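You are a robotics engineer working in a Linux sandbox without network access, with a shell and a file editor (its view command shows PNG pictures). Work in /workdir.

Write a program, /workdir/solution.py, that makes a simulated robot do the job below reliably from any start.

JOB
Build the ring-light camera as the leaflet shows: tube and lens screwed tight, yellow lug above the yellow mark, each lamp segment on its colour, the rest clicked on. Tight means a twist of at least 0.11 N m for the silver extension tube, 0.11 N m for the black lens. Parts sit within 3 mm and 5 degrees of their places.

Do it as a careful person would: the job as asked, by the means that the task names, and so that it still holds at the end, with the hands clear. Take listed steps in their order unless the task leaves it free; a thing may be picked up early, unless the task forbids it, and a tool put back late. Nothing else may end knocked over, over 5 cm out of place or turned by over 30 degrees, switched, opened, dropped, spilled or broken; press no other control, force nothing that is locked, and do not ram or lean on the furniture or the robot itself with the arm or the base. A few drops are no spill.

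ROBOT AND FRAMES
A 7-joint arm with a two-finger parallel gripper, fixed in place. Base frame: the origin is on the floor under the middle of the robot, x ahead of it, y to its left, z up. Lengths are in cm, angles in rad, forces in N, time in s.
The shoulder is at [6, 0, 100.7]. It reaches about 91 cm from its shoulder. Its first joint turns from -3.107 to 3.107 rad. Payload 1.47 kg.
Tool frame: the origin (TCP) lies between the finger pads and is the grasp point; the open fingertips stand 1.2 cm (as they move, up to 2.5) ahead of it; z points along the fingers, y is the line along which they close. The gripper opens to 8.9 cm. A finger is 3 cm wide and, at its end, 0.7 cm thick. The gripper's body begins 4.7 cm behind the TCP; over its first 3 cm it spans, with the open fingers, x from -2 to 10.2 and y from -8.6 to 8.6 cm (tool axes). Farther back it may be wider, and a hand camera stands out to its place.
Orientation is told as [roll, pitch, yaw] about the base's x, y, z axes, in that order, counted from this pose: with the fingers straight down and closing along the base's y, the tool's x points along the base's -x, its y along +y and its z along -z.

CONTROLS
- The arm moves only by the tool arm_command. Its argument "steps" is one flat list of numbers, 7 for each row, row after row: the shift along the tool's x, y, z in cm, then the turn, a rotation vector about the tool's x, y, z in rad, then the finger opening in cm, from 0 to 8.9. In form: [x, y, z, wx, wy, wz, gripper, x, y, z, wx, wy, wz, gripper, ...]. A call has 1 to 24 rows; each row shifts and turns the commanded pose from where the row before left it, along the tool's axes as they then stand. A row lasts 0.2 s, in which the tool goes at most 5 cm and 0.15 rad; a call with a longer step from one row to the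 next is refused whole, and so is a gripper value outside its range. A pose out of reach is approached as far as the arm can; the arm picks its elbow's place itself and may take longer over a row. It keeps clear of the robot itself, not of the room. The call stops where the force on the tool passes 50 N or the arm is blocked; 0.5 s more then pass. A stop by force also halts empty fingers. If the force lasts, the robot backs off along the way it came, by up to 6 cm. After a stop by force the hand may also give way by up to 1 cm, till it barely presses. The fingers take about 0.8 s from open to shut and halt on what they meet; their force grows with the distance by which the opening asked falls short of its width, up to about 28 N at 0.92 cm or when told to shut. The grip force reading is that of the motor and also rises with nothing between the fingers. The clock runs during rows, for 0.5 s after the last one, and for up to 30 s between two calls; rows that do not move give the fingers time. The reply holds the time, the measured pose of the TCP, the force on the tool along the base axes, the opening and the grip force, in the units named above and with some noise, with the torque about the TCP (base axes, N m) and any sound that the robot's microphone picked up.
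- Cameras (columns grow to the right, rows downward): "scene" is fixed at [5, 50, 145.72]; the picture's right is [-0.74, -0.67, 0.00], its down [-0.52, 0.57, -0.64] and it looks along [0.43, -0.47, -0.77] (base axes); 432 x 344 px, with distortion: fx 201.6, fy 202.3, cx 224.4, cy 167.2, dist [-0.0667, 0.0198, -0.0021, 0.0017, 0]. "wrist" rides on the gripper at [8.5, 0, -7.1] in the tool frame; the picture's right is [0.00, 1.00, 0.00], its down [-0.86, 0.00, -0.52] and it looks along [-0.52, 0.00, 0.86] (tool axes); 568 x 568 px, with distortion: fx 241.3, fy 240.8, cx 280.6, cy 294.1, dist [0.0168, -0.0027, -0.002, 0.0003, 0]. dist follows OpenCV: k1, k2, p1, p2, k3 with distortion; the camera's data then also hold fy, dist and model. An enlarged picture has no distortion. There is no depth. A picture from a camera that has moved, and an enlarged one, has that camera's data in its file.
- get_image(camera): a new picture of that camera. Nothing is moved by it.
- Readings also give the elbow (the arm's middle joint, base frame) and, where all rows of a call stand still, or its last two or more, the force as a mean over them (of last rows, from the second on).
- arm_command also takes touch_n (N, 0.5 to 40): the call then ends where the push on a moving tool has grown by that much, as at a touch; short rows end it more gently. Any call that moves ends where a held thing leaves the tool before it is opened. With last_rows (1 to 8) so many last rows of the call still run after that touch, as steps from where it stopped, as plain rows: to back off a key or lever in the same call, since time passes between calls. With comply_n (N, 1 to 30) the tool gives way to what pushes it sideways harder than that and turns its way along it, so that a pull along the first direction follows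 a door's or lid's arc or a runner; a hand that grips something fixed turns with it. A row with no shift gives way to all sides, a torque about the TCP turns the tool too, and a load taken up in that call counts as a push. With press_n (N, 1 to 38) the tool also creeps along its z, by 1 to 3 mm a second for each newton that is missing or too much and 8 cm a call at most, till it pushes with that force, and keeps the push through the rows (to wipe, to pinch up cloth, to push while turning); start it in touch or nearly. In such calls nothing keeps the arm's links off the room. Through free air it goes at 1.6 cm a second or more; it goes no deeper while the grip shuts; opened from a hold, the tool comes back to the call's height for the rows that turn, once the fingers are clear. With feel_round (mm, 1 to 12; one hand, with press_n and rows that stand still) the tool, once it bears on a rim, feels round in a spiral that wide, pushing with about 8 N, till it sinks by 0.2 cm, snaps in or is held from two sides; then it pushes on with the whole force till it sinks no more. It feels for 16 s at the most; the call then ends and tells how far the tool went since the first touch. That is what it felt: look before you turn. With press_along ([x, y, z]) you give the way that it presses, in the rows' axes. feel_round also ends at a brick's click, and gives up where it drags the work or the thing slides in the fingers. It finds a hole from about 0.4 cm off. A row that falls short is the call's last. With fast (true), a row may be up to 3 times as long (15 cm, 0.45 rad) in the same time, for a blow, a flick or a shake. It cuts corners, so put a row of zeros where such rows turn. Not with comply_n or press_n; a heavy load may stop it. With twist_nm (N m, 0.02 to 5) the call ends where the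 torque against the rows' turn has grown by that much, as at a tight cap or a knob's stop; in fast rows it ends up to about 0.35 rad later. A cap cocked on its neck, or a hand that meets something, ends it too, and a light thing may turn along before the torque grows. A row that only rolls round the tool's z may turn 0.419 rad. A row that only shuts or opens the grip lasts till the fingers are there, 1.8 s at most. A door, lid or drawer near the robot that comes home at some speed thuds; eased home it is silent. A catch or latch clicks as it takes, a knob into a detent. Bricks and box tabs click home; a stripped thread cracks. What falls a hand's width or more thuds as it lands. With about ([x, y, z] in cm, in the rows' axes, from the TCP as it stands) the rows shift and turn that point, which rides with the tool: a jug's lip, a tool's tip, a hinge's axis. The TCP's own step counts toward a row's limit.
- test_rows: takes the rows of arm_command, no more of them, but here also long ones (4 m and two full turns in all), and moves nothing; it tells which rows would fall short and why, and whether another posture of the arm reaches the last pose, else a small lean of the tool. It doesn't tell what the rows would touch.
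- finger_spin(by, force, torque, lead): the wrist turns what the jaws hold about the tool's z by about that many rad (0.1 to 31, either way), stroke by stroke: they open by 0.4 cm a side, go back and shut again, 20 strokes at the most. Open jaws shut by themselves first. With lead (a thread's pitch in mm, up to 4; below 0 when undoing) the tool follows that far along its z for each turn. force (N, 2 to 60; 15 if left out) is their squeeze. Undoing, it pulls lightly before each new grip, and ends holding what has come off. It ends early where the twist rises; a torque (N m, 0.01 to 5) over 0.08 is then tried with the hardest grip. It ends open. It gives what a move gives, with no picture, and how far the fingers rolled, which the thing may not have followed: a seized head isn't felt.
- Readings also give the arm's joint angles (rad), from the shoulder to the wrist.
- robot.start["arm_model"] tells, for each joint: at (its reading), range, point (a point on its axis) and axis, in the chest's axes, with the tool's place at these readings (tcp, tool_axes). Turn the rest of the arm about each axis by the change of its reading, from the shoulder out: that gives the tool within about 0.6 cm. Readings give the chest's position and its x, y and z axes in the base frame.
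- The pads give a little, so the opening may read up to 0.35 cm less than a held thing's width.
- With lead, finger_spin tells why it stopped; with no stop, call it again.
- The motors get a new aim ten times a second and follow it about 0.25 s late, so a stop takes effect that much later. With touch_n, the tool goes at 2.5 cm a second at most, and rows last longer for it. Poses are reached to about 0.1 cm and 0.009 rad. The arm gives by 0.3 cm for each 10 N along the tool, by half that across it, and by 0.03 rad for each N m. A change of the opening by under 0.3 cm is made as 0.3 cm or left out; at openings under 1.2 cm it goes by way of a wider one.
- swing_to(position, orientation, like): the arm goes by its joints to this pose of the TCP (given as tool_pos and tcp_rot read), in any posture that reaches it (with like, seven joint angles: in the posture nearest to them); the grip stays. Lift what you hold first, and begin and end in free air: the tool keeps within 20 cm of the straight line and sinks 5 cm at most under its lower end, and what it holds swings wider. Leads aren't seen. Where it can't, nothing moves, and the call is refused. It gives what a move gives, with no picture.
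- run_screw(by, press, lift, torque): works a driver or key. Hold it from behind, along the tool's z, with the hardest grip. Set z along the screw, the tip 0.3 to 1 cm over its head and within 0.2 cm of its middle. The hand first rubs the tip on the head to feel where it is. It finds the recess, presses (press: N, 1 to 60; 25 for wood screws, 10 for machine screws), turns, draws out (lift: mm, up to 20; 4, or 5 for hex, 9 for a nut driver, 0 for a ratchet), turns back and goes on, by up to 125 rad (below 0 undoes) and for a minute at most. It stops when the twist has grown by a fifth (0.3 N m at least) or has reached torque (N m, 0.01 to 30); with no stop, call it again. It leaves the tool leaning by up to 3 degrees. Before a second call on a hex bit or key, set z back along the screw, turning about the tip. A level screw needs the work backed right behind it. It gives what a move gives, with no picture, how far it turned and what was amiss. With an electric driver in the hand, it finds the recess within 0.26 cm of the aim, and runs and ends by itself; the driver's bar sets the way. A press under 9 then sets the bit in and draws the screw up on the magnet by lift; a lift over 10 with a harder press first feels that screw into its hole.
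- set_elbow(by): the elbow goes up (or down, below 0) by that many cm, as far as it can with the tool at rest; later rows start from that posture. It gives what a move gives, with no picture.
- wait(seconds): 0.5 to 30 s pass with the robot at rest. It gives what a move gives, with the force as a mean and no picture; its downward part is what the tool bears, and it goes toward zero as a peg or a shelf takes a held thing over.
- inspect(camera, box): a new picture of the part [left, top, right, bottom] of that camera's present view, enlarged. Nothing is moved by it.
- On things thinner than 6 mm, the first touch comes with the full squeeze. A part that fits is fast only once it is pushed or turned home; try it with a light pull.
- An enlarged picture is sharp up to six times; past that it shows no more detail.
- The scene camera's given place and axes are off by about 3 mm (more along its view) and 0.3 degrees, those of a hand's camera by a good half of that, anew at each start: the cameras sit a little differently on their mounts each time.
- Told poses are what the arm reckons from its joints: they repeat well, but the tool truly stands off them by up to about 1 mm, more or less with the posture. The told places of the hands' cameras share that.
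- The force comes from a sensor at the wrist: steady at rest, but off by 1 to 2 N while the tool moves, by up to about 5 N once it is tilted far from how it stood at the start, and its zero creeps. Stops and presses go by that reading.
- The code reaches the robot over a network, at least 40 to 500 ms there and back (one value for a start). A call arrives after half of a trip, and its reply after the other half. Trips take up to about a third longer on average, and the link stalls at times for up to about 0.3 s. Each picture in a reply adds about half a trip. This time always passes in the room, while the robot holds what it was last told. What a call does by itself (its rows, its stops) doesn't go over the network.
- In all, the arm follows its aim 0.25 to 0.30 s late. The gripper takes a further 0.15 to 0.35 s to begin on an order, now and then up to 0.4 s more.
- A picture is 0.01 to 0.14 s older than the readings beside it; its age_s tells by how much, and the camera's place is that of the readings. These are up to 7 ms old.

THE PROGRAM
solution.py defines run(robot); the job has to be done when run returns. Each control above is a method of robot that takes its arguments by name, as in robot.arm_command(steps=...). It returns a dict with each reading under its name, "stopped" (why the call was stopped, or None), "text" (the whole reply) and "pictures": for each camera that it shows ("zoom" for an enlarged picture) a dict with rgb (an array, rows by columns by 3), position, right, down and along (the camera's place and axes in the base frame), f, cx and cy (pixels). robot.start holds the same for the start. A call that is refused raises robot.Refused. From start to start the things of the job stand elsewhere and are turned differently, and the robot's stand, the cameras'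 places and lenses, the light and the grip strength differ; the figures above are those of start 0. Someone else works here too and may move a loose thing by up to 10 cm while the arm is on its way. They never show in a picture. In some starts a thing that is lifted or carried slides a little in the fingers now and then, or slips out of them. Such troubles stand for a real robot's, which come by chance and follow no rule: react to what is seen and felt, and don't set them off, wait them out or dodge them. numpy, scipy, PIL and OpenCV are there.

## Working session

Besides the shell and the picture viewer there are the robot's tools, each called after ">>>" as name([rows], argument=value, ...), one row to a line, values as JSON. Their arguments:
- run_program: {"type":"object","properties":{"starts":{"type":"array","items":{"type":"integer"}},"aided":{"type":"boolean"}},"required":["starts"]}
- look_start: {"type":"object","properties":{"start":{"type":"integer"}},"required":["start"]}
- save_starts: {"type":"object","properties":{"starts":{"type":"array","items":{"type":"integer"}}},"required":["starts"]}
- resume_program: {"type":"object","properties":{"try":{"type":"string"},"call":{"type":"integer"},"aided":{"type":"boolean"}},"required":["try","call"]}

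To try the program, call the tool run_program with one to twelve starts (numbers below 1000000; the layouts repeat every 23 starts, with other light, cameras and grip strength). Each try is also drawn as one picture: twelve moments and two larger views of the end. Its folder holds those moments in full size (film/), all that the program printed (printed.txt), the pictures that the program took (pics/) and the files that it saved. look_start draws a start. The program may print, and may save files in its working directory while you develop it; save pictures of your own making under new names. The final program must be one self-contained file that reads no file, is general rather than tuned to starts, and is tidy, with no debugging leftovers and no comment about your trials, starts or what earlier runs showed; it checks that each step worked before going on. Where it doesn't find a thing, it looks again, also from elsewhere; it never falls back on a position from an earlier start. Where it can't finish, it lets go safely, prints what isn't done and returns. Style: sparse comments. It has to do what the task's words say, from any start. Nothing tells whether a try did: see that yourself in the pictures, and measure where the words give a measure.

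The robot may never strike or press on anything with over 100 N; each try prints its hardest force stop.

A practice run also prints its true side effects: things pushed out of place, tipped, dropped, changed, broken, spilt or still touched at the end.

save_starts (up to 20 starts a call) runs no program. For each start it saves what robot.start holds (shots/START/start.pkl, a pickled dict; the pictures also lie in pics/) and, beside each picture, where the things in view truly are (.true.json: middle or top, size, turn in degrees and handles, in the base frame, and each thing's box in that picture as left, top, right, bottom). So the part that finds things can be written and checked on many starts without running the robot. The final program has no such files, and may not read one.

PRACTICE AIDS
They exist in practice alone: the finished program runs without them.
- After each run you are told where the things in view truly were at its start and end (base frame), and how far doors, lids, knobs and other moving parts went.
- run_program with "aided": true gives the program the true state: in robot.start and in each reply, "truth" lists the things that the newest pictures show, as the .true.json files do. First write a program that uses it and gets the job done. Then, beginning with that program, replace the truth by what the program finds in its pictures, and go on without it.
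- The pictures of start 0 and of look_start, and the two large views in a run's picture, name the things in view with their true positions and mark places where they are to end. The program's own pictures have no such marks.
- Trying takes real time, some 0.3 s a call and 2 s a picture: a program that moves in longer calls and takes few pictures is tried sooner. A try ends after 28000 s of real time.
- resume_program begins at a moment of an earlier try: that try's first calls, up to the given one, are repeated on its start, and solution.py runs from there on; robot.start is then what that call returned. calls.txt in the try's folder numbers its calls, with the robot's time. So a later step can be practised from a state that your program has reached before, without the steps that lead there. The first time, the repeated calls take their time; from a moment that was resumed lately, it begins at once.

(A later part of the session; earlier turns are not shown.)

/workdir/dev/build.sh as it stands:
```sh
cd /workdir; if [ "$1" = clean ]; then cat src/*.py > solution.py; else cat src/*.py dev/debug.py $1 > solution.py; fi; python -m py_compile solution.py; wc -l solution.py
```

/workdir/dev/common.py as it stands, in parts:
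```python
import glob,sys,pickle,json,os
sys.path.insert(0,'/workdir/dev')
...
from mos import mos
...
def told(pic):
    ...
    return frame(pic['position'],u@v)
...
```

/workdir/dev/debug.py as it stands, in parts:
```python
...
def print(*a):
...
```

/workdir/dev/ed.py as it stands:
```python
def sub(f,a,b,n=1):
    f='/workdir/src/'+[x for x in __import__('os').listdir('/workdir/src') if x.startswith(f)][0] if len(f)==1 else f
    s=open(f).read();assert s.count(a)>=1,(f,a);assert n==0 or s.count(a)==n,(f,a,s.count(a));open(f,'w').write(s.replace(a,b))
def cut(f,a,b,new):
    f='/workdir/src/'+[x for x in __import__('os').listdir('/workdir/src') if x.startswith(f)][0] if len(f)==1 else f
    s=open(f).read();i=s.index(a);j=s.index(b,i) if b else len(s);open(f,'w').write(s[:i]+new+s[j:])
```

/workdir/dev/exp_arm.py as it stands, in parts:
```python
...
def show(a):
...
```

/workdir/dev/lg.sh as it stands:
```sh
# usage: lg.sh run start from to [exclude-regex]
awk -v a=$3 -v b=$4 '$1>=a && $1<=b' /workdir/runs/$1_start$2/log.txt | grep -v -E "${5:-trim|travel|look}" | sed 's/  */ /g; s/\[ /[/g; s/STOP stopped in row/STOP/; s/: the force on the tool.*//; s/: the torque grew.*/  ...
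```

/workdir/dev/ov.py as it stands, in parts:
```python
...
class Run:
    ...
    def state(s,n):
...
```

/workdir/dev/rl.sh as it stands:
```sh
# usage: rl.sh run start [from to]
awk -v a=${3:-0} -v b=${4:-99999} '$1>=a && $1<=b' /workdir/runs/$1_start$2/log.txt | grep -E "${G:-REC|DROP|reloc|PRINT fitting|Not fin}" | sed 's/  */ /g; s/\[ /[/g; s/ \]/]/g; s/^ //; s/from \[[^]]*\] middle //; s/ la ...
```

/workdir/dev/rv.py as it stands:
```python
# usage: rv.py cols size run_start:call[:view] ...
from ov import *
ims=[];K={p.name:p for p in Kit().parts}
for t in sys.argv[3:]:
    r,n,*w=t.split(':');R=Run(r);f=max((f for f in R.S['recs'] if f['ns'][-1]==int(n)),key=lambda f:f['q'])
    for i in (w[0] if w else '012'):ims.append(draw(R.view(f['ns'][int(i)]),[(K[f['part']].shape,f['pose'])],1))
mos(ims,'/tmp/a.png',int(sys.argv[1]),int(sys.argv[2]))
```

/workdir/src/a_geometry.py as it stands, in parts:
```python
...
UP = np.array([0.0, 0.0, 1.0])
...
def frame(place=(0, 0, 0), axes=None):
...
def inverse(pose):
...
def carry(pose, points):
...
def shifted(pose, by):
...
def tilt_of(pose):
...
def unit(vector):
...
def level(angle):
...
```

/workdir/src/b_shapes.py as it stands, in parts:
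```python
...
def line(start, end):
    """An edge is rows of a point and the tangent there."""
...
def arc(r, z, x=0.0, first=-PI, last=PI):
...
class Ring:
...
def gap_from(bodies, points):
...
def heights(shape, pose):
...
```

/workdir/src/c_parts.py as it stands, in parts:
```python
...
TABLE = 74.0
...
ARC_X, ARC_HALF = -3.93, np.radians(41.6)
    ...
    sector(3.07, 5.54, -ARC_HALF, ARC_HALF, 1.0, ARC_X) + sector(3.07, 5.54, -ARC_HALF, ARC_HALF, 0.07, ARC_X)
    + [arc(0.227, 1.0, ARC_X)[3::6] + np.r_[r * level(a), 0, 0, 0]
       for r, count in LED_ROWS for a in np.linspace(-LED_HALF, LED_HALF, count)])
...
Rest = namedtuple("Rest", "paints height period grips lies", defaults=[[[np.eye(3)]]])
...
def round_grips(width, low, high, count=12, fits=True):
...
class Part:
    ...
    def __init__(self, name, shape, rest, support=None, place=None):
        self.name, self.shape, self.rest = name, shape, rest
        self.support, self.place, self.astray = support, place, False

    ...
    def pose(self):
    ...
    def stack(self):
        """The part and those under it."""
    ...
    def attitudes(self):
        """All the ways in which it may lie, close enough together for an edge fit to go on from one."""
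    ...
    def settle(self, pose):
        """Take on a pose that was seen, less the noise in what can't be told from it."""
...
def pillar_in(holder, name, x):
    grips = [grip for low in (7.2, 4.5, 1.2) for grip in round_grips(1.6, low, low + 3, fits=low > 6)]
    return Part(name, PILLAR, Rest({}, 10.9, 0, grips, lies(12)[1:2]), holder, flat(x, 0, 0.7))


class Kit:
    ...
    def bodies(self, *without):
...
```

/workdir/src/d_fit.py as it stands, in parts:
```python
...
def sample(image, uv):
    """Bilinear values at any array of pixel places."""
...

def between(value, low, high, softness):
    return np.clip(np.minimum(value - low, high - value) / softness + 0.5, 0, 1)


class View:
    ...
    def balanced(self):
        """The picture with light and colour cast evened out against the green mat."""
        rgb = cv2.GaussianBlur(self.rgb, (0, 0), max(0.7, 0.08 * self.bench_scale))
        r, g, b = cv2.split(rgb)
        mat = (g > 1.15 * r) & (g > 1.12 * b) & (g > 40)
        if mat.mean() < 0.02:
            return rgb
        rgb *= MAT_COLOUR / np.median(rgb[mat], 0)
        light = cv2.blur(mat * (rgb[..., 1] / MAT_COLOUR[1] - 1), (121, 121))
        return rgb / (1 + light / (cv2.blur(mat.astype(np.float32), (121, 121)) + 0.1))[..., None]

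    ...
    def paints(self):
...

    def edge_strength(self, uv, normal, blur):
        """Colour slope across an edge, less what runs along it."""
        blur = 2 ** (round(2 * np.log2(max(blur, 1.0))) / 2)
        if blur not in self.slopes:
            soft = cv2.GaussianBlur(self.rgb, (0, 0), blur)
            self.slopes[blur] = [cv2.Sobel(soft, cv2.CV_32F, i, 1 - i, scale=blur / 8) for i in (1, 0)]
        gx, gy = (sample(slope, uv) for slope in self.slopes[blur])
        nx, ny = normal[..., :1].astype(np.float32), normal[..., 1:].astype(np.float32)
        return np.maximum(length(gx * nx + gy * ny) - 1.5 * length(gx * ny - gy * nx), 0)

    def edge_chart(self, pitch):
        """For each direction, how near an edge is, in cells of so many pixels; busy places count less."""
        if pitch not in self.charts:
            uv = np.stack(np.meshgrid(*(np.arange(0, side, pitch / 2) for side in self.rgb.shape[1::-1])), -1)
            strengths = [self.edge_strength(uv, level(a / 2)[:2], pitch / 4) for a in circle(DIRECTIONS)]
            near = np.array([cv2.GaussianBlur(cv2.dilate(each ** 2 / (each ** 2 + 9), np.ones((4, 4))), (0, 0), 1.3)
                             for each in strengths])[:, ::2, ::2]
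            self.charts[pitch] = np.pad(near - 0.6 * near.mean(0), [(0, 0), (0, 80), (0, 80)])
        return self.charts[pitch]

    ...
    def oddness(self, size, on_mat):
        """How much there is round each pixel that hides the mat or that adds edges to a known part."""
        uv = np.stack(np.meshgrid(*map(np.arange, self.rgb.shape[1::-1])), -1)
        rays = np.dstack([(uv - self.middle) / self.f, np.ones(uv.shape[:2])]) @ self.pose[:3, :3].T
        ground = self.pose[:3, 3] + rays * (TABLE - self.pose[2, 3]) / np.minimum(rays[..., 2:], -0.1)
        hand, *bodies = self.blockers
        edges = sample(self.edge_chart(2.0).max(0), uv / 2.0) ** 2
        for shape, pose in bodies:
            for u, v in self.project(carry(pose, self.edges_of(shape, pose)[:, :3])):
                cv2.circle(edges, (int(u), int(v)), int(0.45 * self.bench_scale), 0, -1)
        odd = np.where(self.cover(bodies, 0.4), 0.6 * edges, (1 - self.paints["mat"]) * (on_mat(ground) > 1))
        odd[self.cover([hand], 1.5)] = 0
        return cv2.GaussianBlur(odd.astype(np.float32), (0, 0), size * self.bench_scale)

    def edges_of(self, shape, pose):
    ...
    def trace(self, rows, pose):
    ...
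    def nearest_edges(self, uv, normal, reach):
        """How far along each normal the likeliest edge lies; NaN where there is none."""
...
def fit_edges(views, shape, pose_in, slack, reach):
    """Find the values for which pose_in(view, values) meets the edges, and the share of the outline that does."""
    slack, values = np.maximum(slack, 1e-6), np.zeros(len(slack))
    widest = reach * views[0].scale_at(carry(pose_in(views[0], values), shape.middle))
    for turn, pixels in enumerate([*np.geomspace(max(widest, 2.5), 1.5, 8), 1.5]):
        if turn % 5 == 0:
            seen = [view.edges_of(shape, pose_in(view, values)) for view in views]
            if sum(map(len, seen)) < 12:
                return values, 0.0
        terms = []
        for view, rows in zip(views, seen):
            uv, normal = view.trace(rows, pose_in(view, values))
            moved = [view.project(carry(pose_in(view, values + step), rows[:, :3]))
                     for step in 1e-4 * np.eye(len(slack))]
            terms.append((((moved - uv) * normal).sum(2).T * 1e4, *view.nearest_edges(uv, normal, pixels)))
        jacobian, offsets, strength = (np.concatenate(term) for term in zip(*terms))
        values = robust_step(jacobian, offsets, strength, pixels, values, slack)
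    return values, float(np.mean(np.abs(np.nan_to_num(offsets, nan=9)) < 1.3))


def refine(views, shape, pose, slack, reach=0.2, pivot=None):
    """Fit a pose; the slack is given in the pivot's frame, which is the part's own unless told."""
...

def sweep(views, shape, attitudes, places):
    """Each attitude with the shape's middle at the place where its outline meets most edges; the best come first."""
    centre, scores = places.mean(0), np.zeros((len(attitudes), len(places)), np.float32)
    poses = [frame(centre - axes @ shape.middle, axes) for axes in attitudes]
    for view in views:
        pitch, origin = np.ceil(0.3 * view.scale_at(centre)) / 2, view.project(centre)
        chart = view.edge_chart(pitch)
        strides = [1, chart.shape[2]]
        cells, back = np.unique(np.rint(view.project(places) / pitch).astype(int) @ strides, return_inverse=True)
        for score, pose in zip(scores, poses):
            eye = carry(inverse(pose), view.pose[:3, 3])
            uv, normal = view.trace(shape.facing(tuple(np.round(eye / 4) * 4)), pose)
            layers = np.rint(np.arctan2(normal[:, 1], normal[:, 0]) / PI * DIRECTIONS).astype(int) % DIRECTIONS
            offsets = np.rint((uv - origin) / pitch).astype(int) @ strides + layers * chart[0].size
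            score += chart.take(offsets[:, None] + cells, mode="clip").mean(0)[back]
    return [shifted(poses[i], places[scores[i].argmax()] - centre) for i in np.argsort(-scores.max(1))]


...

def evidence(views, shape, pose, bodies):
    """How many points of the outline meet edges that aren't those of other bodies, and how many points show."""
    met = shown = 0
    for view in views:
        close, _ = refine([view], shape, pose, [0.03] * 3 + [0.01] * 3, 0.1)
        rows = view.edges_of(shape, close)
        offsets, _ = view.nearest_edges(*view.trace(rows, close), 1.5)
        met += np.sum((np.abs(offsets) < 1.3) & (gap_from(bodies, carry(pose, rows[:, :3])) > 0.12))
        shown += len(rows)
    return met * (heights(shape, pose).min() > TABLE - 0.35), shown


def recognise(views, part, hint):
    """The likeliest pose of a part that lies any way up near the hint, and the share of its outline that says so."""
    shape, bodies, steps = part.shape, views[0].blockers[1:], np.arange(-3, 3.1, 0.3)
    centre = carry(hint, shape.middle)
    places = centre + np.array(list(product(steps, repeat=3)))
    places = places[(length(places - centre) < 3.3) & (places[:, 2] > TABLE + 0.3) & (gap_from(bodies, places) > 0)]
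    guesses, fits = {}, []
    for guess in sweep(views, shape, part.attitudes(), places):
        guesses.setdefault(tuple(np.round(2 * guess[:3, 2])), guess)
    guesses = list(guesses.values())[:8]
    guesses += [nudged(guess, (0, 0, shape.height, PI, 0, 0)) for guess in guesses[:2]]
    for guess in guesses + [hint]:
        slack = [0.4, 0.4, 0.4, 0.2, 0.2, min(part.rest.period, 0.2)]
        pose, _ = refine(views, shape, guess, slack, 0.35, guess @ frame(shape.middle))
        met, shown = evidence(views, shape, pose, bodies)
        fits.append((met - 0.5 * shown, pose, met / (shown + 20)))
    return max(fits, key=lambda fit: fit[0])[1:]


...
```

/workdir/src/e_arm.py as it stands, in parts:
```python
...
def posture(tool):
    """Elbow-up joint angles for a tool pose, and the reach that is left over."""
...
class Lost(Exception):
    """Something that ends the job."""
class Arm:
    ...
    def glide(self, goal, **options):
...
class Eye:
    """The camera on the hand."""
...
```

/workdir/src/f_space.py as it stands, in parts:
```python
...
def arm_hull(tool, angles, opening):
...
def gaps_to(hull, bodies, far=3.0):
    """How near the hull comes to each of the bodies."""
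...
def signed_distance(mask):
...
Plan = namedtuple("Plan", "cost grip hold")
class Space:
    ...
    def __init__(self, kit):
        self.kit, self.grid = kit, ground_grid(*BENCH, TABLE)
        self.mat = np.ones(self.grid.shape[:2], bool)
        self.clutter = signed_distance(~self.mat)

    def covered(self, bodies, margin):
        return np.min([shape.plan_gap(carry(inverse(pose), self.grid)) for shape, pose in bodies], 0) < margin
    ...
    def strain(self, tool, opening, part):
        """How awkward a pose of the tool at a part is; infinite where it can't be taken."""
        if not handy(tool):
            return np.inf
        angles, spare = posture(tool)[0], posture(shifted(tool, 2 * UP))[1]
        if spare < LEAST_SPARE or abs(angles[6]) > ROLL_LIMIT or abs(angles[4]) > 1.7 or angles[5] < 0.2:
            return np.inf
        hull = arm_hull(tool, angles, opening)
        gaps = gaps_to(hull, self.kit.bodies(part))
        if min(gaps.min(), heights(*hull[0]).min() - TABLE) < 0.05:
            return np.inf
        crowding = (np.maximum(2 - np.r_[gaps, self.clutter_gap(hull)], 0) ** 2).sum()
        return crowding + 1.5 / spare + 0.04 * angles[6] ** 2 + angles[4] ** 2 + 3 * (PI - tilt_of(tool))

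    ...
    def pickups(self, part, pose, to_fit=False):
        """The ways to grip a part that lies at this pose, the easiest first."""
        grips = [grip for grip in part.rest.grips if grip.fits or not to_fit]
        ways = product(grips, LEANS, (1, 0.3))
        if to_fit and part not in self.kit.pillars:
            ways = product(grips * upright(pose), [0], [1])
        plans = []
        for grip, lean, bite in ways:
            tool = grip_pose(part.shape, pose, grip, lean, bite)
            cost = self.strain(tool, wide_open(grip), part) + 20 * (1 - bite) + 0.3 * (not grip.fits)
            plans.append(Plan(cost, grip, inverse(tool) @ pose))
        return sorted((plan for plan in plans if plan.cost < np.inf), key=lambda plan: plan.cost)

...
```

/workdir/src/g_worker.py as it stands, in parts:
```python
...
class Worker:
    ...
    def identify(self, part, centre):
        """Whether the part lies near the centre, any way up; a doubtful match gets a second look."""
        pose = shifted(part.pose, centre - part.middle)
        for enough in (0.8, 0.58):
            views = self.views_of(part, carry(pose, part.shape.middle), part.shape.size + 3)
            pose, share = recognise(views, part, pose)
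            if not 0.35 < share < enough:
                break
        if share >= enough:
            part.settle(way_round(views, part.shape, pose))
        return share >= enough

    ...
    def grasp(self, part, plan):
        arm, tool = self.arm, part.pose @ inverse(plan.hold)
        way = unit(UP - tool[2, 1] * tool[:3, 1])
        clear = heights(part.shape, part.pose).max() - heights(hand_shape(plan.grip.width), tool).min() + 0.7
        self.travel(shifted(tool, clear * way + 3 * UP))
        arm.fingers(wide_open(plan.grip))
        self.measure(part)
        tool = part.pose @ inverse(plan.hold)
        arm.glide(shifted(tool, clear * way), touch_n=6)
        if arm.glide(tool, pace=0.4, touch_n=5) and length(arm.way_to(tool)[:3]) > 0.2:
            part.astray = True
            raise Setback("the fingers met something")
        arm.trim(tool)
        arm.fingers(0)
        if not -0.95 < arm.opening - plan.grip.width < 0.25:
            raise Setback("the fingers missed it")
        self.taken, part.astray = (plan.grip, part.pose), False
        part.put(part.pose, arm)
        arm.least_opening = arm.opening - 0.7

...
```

```bash
cd /workdir; sh dev/rl.sh 044 65; sh dev/lg.sh 044 65 615 654 | tail -22; echo; sh dev/rl.sh 043 63 | awk '{q=$(NF-1)} NR<8 || q>0.4 || !/REC/'; echo; sh dev/lg.sh 042 53 513 523; cd dev;  python ov.py 3 500 042_53:$(grep "FIT measure" ../runs/042_start53/log.txt | head -1 | awk '{print $1}'); cp /tmp/a.png /tmp/b.png; python rv.py 3 500 043_63:$(grep REC ../runs/043_start63/log.txt | head -1 | awk '{print $1}')
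```

```text
550 REC first pillar [69.64 -8.88 81.08] tilt 157 q 0.33 7.3s
569 REC first pillar [72.42 -7.23 76.41] tilt 90 q 0.70 6.6s
579 REC first pillar [72.44 -7.24 76.38] tilt 90 q 0.70 6.8s
579 RELOC lean 31 -> 31, tilt 90 -> 90 at [55.5 -3.5] cost 6.5
608 REC first pillar [55.5 2.66 74.84] tilt 90 q 0.74 6.6s
617 REC first pillar [55.53 2.66 74.73] tilt 90 q 0.75 5.2s
619 fetch.grasp.fingers [55.48 5.98 82.06] W [1 -1 0 4 16 -14] op 3.09 q7 2.46 
621 FIT measure PILLAR [55.61 -3.51 74.82] -89.0 d [-0.02 0.03 0.07] [-0.1 -0. 0. ] q 0.85 0.1s
622 fetch.grasp.glide [55.48 6.03 79.01] W [2 0 0 -6 18 -16] op 3.09 q7 2.50 
623 fetch.grasp.glide [55.44 6.03 76.88] W [2 -1 -1 -5 17 -17] op 3.09 q7 2.52 
624 fetch.grasp.fingers [55.44 6.03 76.89] W [2 -1 0 -4 19 -18] op 1.56 q7 2.52 
625 place.fetch.rise [55.42 5.98 79.36] W [1 0 0 3 16 -15] op 1.56 q7 2.49 
631 FIT measure BASE [68.66 -14.89 73.97] -98.8 d [0.03 -0.03 -0.01] [0. 0. -0.1] q 0.85 0.1s
633 FIT measure_hold PILLAR [67.49 -22.47 80.25] 51.4 d [0.05 0.03 0.07] [0.1 -0.8 -0. ] q 0.80 1.1s
634 place.offer.glide [66.19 -24.27 86.72] W [0 1 -1 -3 -1 -2] op 1.56 q7 1.26 
643 place.offer.tare [66.16 -24.22 86.7 ] W [0 1 -2 -5 -1 -6] op 1.56 q7 1.25 
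644 offer.sink.rise [66.19 -24.25 85.43] W [1 0 2 6 6 6] op 1.56 q7 1.24 STOP 15
644 ## sink first pillar True over rest -0.01
645 place.press.bear [66.24 -24.22 85.44] W [0 0 6 19 -6 6] op 1.56 q7 1.24 
646 place.press.bear [66.23 -24.24 85.42] W [1 -1 13 26 -20 3] op 1.56 q7 1.25 
647 place.press.bear [66.13 -24.29 85.31] W [-2 0 19 36 -23 5] op 1.56 q7 1.24 HEARD snap 
648 place.press.bear [66.13 -24.3 85.3 ] W [-1 0 4 10 3 5] op 1.56 q7 1.24 
649 place.release.fingers [66.15 -24.29 85.11] W [0 0 2 13 5 8] op 2.75 q7 1.24 
650 place.withdraw.rise [66.1 -24.25 87.12] W [0 0 1 7 2 4] op 2.75 q7 1.26 
651 place.withdraw.glide [66.08 -24.24 92.89] W [1 0 1 9 3 6] op 2.75 q7 1.34 
653 FIT check PILLAR [67.44 -22.56 75.69] 51.2 d [0.02 0.05 0.02] [0. -0.4 0. ] q 0.86 0.1s
653 PRINT first pillar: done
654 PRINT Not done: fitting the ring housing, fitting the diffuser, fitting the white lamp segment, fitting the blue lamp segment,

610 REC red [68.93 26.96 86.73] tilt 139 q 0.41 12.5s
619 REC red [68.57 27.31 86.1] tilt 167 q 0.10 12.3s
638 REC red [68.6 27.71 86.57] tilt 173 q 0.27 7.7s
647 REC red [68.7 27.87 86.48] tilt 169 q 0.29 7.3s
656 REC red [65.42 32.05 86.65] tilt 147 q 0.42 7.7s
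665 REC red [65.29 31.76 86.57] tilt 169 q 0.48 7.3s
674 REC red [63.81 31.06 86.19] tilt 157 q 0.26 7.3s
711 REC red [68.14 26.11 85.62] tilt 161 q 0.49 10.5s
720 REC red [68.81 27.72 85.56] tilt 169 q 0.46 9.1s
757 REC red [61.34 28.76 79.39] tilt 65 q 0.47 7.9s
786 REC red [66.76 24.5 77.76] tilt 136 q 0.42 8.2s
795 REC red [69.41 23.21 78.63] tilt 104 q 0.47 9.1s
823 REC red [57.28 35.11 78.21] tilt 105 q 0.56 11.8s
832 REC red [57.14 34.99 77.75] tilt 106 q 0.45 11.1s
851 REC red [59.82 36.02 78.51] tilt 85 q 0.43 12.5s
870 REC red [66.8 31.36 86.61] tilt 153 q 0.47 11.2s
879 REC red [64.44 31.36 86.02] tilt 152 q 0.45 12.0s
925 REC red [68.76 23.69 82.08] tilt 95 q 0.42 12.4s
997 REC red [68.61 3.6 74.64] tilt 0 q 0.80 9.0s
1042 red: it doesn't go into its seat
1043 RELOC lean 0 -> 0, tilt 0 -> 0 at [60. 14.5] cost 0.0
1066 REC red [60.06 14.46 74.63] tilt 0 q 0.94 7.9s

515 REC second pillar from [59.99 31.55 76.44] middle [60. 31.55 76.4 ] tilt 90 q 0.70 8.3s
515 ## relocation lean -26 -> -30, tilt 90 -> 90 at [34.5 46. ] cost 24.3
518 set_aside.grasp.fingers [57.49 32.17 83.85] W [-1 1 0 -1 -11 0] op 3.08 q7 -0.13 
520 FIT measure PILLAR [60.85 37.72 76.44] 82.2 d [-0.02 0.04 0.02] [0.1 -0. -0.1] q 0.92 0.1s
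521 set_aside.grasp.glide [57.46 32.23 80.88] W [-1 1 1 2 -11 0] op 3.08 q7 -0.11 
522 set_aside.grasp.glide [58.42 32.03 79.15] W [-1 1 0 6 -7 -1] op 3.08 q7 -0.10 STOP 7
522 PRINT fitting the second pillar: the fingers met something
523 _rc.recover.fingers [58.42 32.05 79.2 ] W [-1 0 2 -2 -15 3] op 4.28 q7 -0.10 
```

View /tmp/a.png

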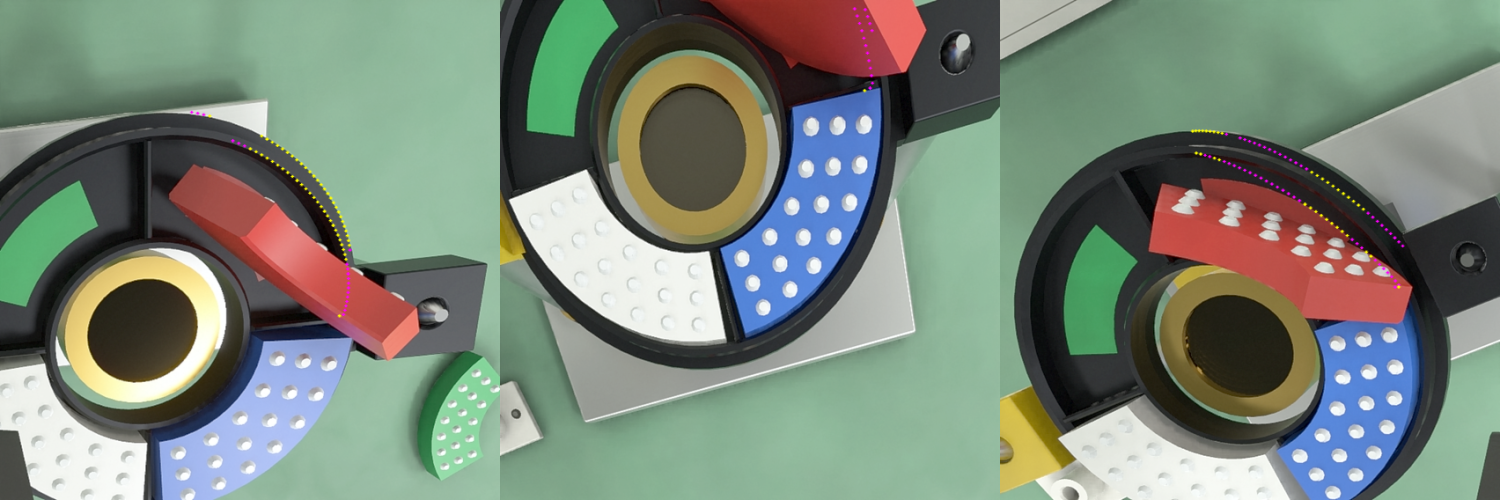

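```bash
cd /workdir/dev; python - <<'E'
from ed import *
sub('d','mat = (g > 1.15 * r) & (g > 1.12 * b) & (g > 40)','mat = (g > 1.15 * r) & (g < 1.85 * r) & (g > 1.12 * b) & (g > 40)')
sub('d','''    def edge_strength(self''','''    def near_paint(self, paint):
        return cv2.dilate(self.paints[paint], np.ones((int(1.6 * self.bench_scale) | 1,) * 2))

    def edge_strength(self''')
sub('d','def sweep(views, shape, attitudes, places):','def sweep(views, shape, attitudes, places, paint=None):')
sub('d','''        chart = view.edge_chart(pitch)
''','''        chart = view.edge_chart(pitch)
        if paint:
            chart = chart * (0.3 + sample(view.near_paint(paint), pitch * pixels(chart.shape[1:])))
''')
sub('d','def between(','''def pixels(shape, pitch=1.0):
    return np.stack(np.meshgrid(*(np.arange(0, side, pitch) for side in shape[1::-1])), -1)


def between(''')
sub('d','uv = np.stack(np.meshgrid(*(np.arange(0, side, pitch / 2) for side in self.rgb.shape[1::-1])), -1)','uv = pixels(self.rgb.shape, pitch / 2)')
sub('d','uv = np.stack(np.meshgrid(*map(np.arange, self.rgb.shape[1::-1])), -1)','uv = pixels(self.rgb.shape)')
sub('d','for turn, pixels in enumerate(','for turn, width in enumerate(')
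sub('d','normal, pixels)))','normal, width)))')
sub('d','strength, pixels, values','strength, width, values')
cut('d','def evidence(','def recognise(','''def evidence(views, part, pose):
    """How many points of the outline meet edges of the part's own, and how many points show."""
    shape, met, painted, shown = part.shape, 0, 0, 0
    for view in views:
        close, _ = refine([view], shape, pose, [0.03] * 3 + [0.01] * 3, 0.1)
        rows = view.edges_of(shape, close)
        uv, normal = view.trace(rows, close)
        own = gap_from(view.blockers, carry(pose, rows[:, :3])) > 0.12
        met += np.sum(own & (np.abs(view.nearest_edges(uv, normal, 1.5)[0]) < 1.3))
        painted += sample(view.near_paint(part.paint), uv).sum()
        shown += len(rows)
    return min(met, 1.5 * painted) * (heights(shape, pose).min() > TABLE - 0.35), shown


''')
sub('d','part.attitudes(), places):','part.attitudes(), places, part.paint):')
sub('d','evidence(views, shape, pose, bodies)','evidence(views, part, pose)')
sub('c','self.name, self.shape, self.rest = name, shape, rest','self.name, self.shape, self.rest, self.paint = name, shape, rest, next(iter(rest.paints))')
sub('c','Rest({}, 10.9,','Rest({"grey": [Ring(0, 0.8)]}, 10.9,')
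sub('c','''    + [arc(0.227''','''    + [line(foot, foot + UP) for foot in [ARC_X, 0, 0] + np.kron([[3.07], [5.54]], [level(ARC_HALF), level(-ARC_HALF)])]
    + [arc(0.227''')
E
cat > t10.py <<'E'
from ov import *
import time
K={p.name:p for p in Kit().parts}
for tag,n,c in (('043_63',638,None),('043_63',647,None),('043_63',997,None),('043_63',823,None),('041_46',736,None)):
    R=Run(tag);f=[r for r in R.S['recs'] if r['ns'][-1]==n][0];p=K[f['part']];vs=[R.view(i) for i in f['ns']]
    t=time.time();pose,q=recognise(vs,p,frame(f['centre']-p.shape.middle));print(p.name,f['centre'],carry(pose,p.shape.middle),np.degrees(tilt_of(pose)),q,time.time()-t)
for d in sorted(glob.glob('../runs/04[014]_*')):
    R=Run(d.split('/')[-1].replace('start',''));out=[]
    for f in R.S.get('recs',[]):
        if f['q']>.6:
            p=K[f['part']];a=b=0
            for v in [R.view(i) for i in f['ns']]:
                rows=v.edges_of(p.shape,f['pose']);a+=sample(v.near_paint(p.paint),v.trace(rows,f['pose'])[0]).sum();b+=len(rows)
            out.append('%s %.2f'%(p.name[:5],a/b))
    print(R.tag,*out)
E
timeout 550 python t10.py
cat > t9.py <<'E'
from ov import *
R=Run('042_53');k,sp=R.state(min(R.S['states']));f=R.S['recs'][1];p=k.pillars[1];p.settle(f['pose'])
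for pl in sp.pickups(p,p.pose):
    t=p.pose@inverse(pl.hold);print(t[:3,3],t[2,:3],pl.grip)
    way=unit(UP-t[2,1]*t[:3,1])
    for d in (0,.5,1):
        tt=shifted(t,d*way);g=gaps_to(arm_hull(tt,posture(tt)[0],3.1),k.bodies(p));print('  ',tt[:3,3],{q.name[:6]:round(x,2) for q,x in zip([q for q in k.parts if q is not p],g.tolist()) if x<1.5})
E
python t9.py
```

```text
[58.691 32.016 78.758] [-0.433  0.5   -0.75 ] Grip(x=0, y=0, heading=np.float64(3.665191429188092), width=1.6, low=4.5, high=7.5, fits=False)
   [58.691 32.016 78.758] {'base': 0.29, 'camera': 0.46, 'lens': 1.22, 'extens': 1.04}
   [58.443 32.051 79.191] {'base': 0.54, 'filter': 1.47, 'camera': 0.35, 'extens': 1.17}
   [58.196 32.086 79.624] {'base': 0.79, 'filter': 1.37, 'camera': 0.47, 'extens': 1.42}
[58.673 31.699 78.712] [-0.296  0.5   -0.814] Grip(x=0, y=0, heading=np.float64(3.665191429188092), width=1.6, low=4.5, high=7.5, fits=False)
   [58.673 31.699 78.712] {'base': 0.48, 'filter': 1.0, 'camera': 0.07, 'lens': 0.73, 'extens': 0.99}
   [58.425 31.734 79.145] {'base': 0.65, 'filter': 0.86, 'camera': 0.42, 'lens': 1.09, 'extens': 1.01}
   [58.178 31.77  79.578] {'base': 0.82, 'filter': 0.73, 'camera': 0.33, 'lens': 1.27, 'extens': 1.21}
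[58.744 31.705 78.591] [-0.15   0.5   -0.853] Grip(x=0, y=0, heading=np.float64(3.665191429188092), width=1.6, low=4.5, high=7.5, fits=False)
   [58.744 31.705 78.591] {'base': 0.33, 'filter': 0.56, 'camera': 0.08, 'lens': 0.33, 'extens': 0.7}
   [58.496 31.74  79.024] {'base': 0.42, 'filter': 0.5, 'camera': 0.23, 'lens': 0.65, 'extens': 1.03}
   [58.249 31.775 79.457] {'base': 0.5, 'filter': 0.43, 'camera': 0.59, 'lens': 0.93, 'extens': 1.06}Traceback (most recent call last):
  File "/workdir/dev/t10.py", line 6, in <module>
    t=time.time();pose,q=recognise(vs,p,frame(f['centre']-p.shape.middle));print(p.name,f['centre'],carry(pose,p.shape.middle),np.degrees(tilt_of(pose)),q,time.time()-t)
                                              ~~~~~~~~~~~^~~~~~~~~~~~~~~
ValueError: operands could not be broadcast together with shapes (4,4) (3,) 
```

```bash
cd /workdir/dev; python - <<'E'
from ed import *
sub('f','''        if min(gaps.min(), heights(*hull[0]).min() - TABLE) < 0.05:
            return np.inf
''','''        hand, near = carry(tool, hull[0][0].skin), [body for body, gap in zip(bodies, gaps) if 0 < gap < 1]
        if min(gaps.min(), hand[:, 2].min() - TABLE) < 0.05 or (near and gap_from(near, hand).min() < 0.05):
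            return np.inf
''')
sub('f','''        hull = arm_hull(tool, angles, opening)
        gaps = gaps_to(hull, self.kit.bodies(part))
''','''        hull, bodies = arm_hull(tool, angles, opening), self.kit.bodies(part)
        gaps = gaps_to(hull, bodies)
''')
sub('f','''            plans.append(Plan(cost, grip''','''            cost += 30 * sum(np.allclose(tool, failed, 0, [0.12, 0.12, 0.12, 0.5]) for failed in self.failed_grips)
            plans.append(Plan(cost, grip''')
sub('f','''        self.clutter = signed_distance(~self.mat)

''','''        self.clutter, self.failed_grips = signed_distance(~self.mat), []

''')
sub('g','''        arm.glide(shifted(tool, clear * way), touch_n=6)
''','''        self.space.failed_grips.append(tool)
        arm.glide(shifted(tool, clear * way), touch_n=6)
''')
sub('g','''        self.taken, part.astray = (plan''','''        self.space.failed_grips.pop()
        self.taken, part.astray = (plan''')
sub('/workdir/dev/t10.py',"frame(f['centre']-p.shape.middle));print(p.name,f['centre'],","f['centre'] if f['centre'].ndim>1 else frame(f['centre']-p.shape.middle));print(p.name,")
E
timeout 550 python t10.py; python t9.py
```

```text
red lamp segment [68.238 26.49  88.677] 87.59879193851665 0.5988909426987061 14.740483283996582
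red lamp segment [68.28  26.472 88.655] 86.78466201294033 0.48329621380846327 9.75635576248169
red lamp segment [68.136  3.764 74.735] 156.19098354082348 0.0 8.252366065979004
red lamp segment [60.278 32.919 81.725] 88.40356018624566 0.0 12.693470001220703
green lamp segment [57.467 15.458 87.584] 0.4320476894350815 0.7766272189349113 9.18536639213562
040_46 camer 0.98 camer 1.00 camer 0.90 camer 0.91
040_48 camer 0.99 camer 1.00 exten 0.97 exten 1.00 lens 0.99 filte 0.00 filte 1.00 filte 1.00 filte 1.00 filte 1.00 filte 1.00 filte 1.00 filte 1.00 filte 1.00 filte 1.00 filte 1.00 filte 1.00 filte 1.00 filte 1.00 filte 1.00
041_46 filte 1.00 filte 0.99 filte 0.99 filte 1.00 filte 1.00 white 0.98 white 0.98 green 0.99 green 0.96 green 0.99 diffu 1.00 diffu 1.00 diffu 1.00 diffu 1.00 diffu 1.00 diffu 1.00
041_47 filte 1.00 filte 1.00 first 1.00 first 1.00
041_48 filte 1.00 filte 1.00 filte 1.00 filte 1.00 filte 1.00 filte 1.00 blue  1.00 blue  1.00 red l 1.00 red l 1.00
041_49 white 1.00 white 1.00
041_52
041_53 camer 1.00 camer 1.00 secon 1.00 secon 1.00 secon 1.00 secon 1.00 secon 1.00 secon 1.00
041_55 ring  0.89 ring  0.94 blue  1.00 blue  1.00
041_57 diffu 1.00 diffu 1.00 diffu 1.00 diffu 1.00
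041_60
041_61 lens 1.00 lens 1.00 blue  1.00 blue  1.00 red l 1.00 red l 1.00
041_63
041_65 filte 1.00 filte 1.00 filte 1.00 filte 1.00 filte 1.00 filte 1.00 filte 1.00
044_65 first 0.98 first 0.98 first 0.94 first 0.94
```

```bash
cd /workdir/dev; python - <<'E'
from ed import *
sub('c','for low in (7.2, 4.5, 1.2) for grip in round_grips(1.6, low, low + 3, fits=low > 6)]','for low in (7.2, 8.9, 4.6, 2.2, 0.1) for grip in round_grips(1.6, low, low + 3, fits=low == 7.2)]')
sub('g','for enough in (0.8, 0.58):','for enough in (0.75, 0.48):')
E
python t9.py | grep Grip | cut -c1-160 | head -5; cd ..; cat > dev/x2.py <<'E'
_l2=Eye.look
def _ll(self,*a,**k):
    if _S['pic']==175:
        _S['pic']+=1;raise Lost('dev limit')
    return _l2(self,*a,**k)
Eye.look=_ll
E
sh dev/build.sh dev/x2.py; ls runs/041_start52/pics/*zoom.png | wc -l; ls runs/041_start46/pics/*zoom.png | wc -l
```

```text
1755 solution.py
82
148
```

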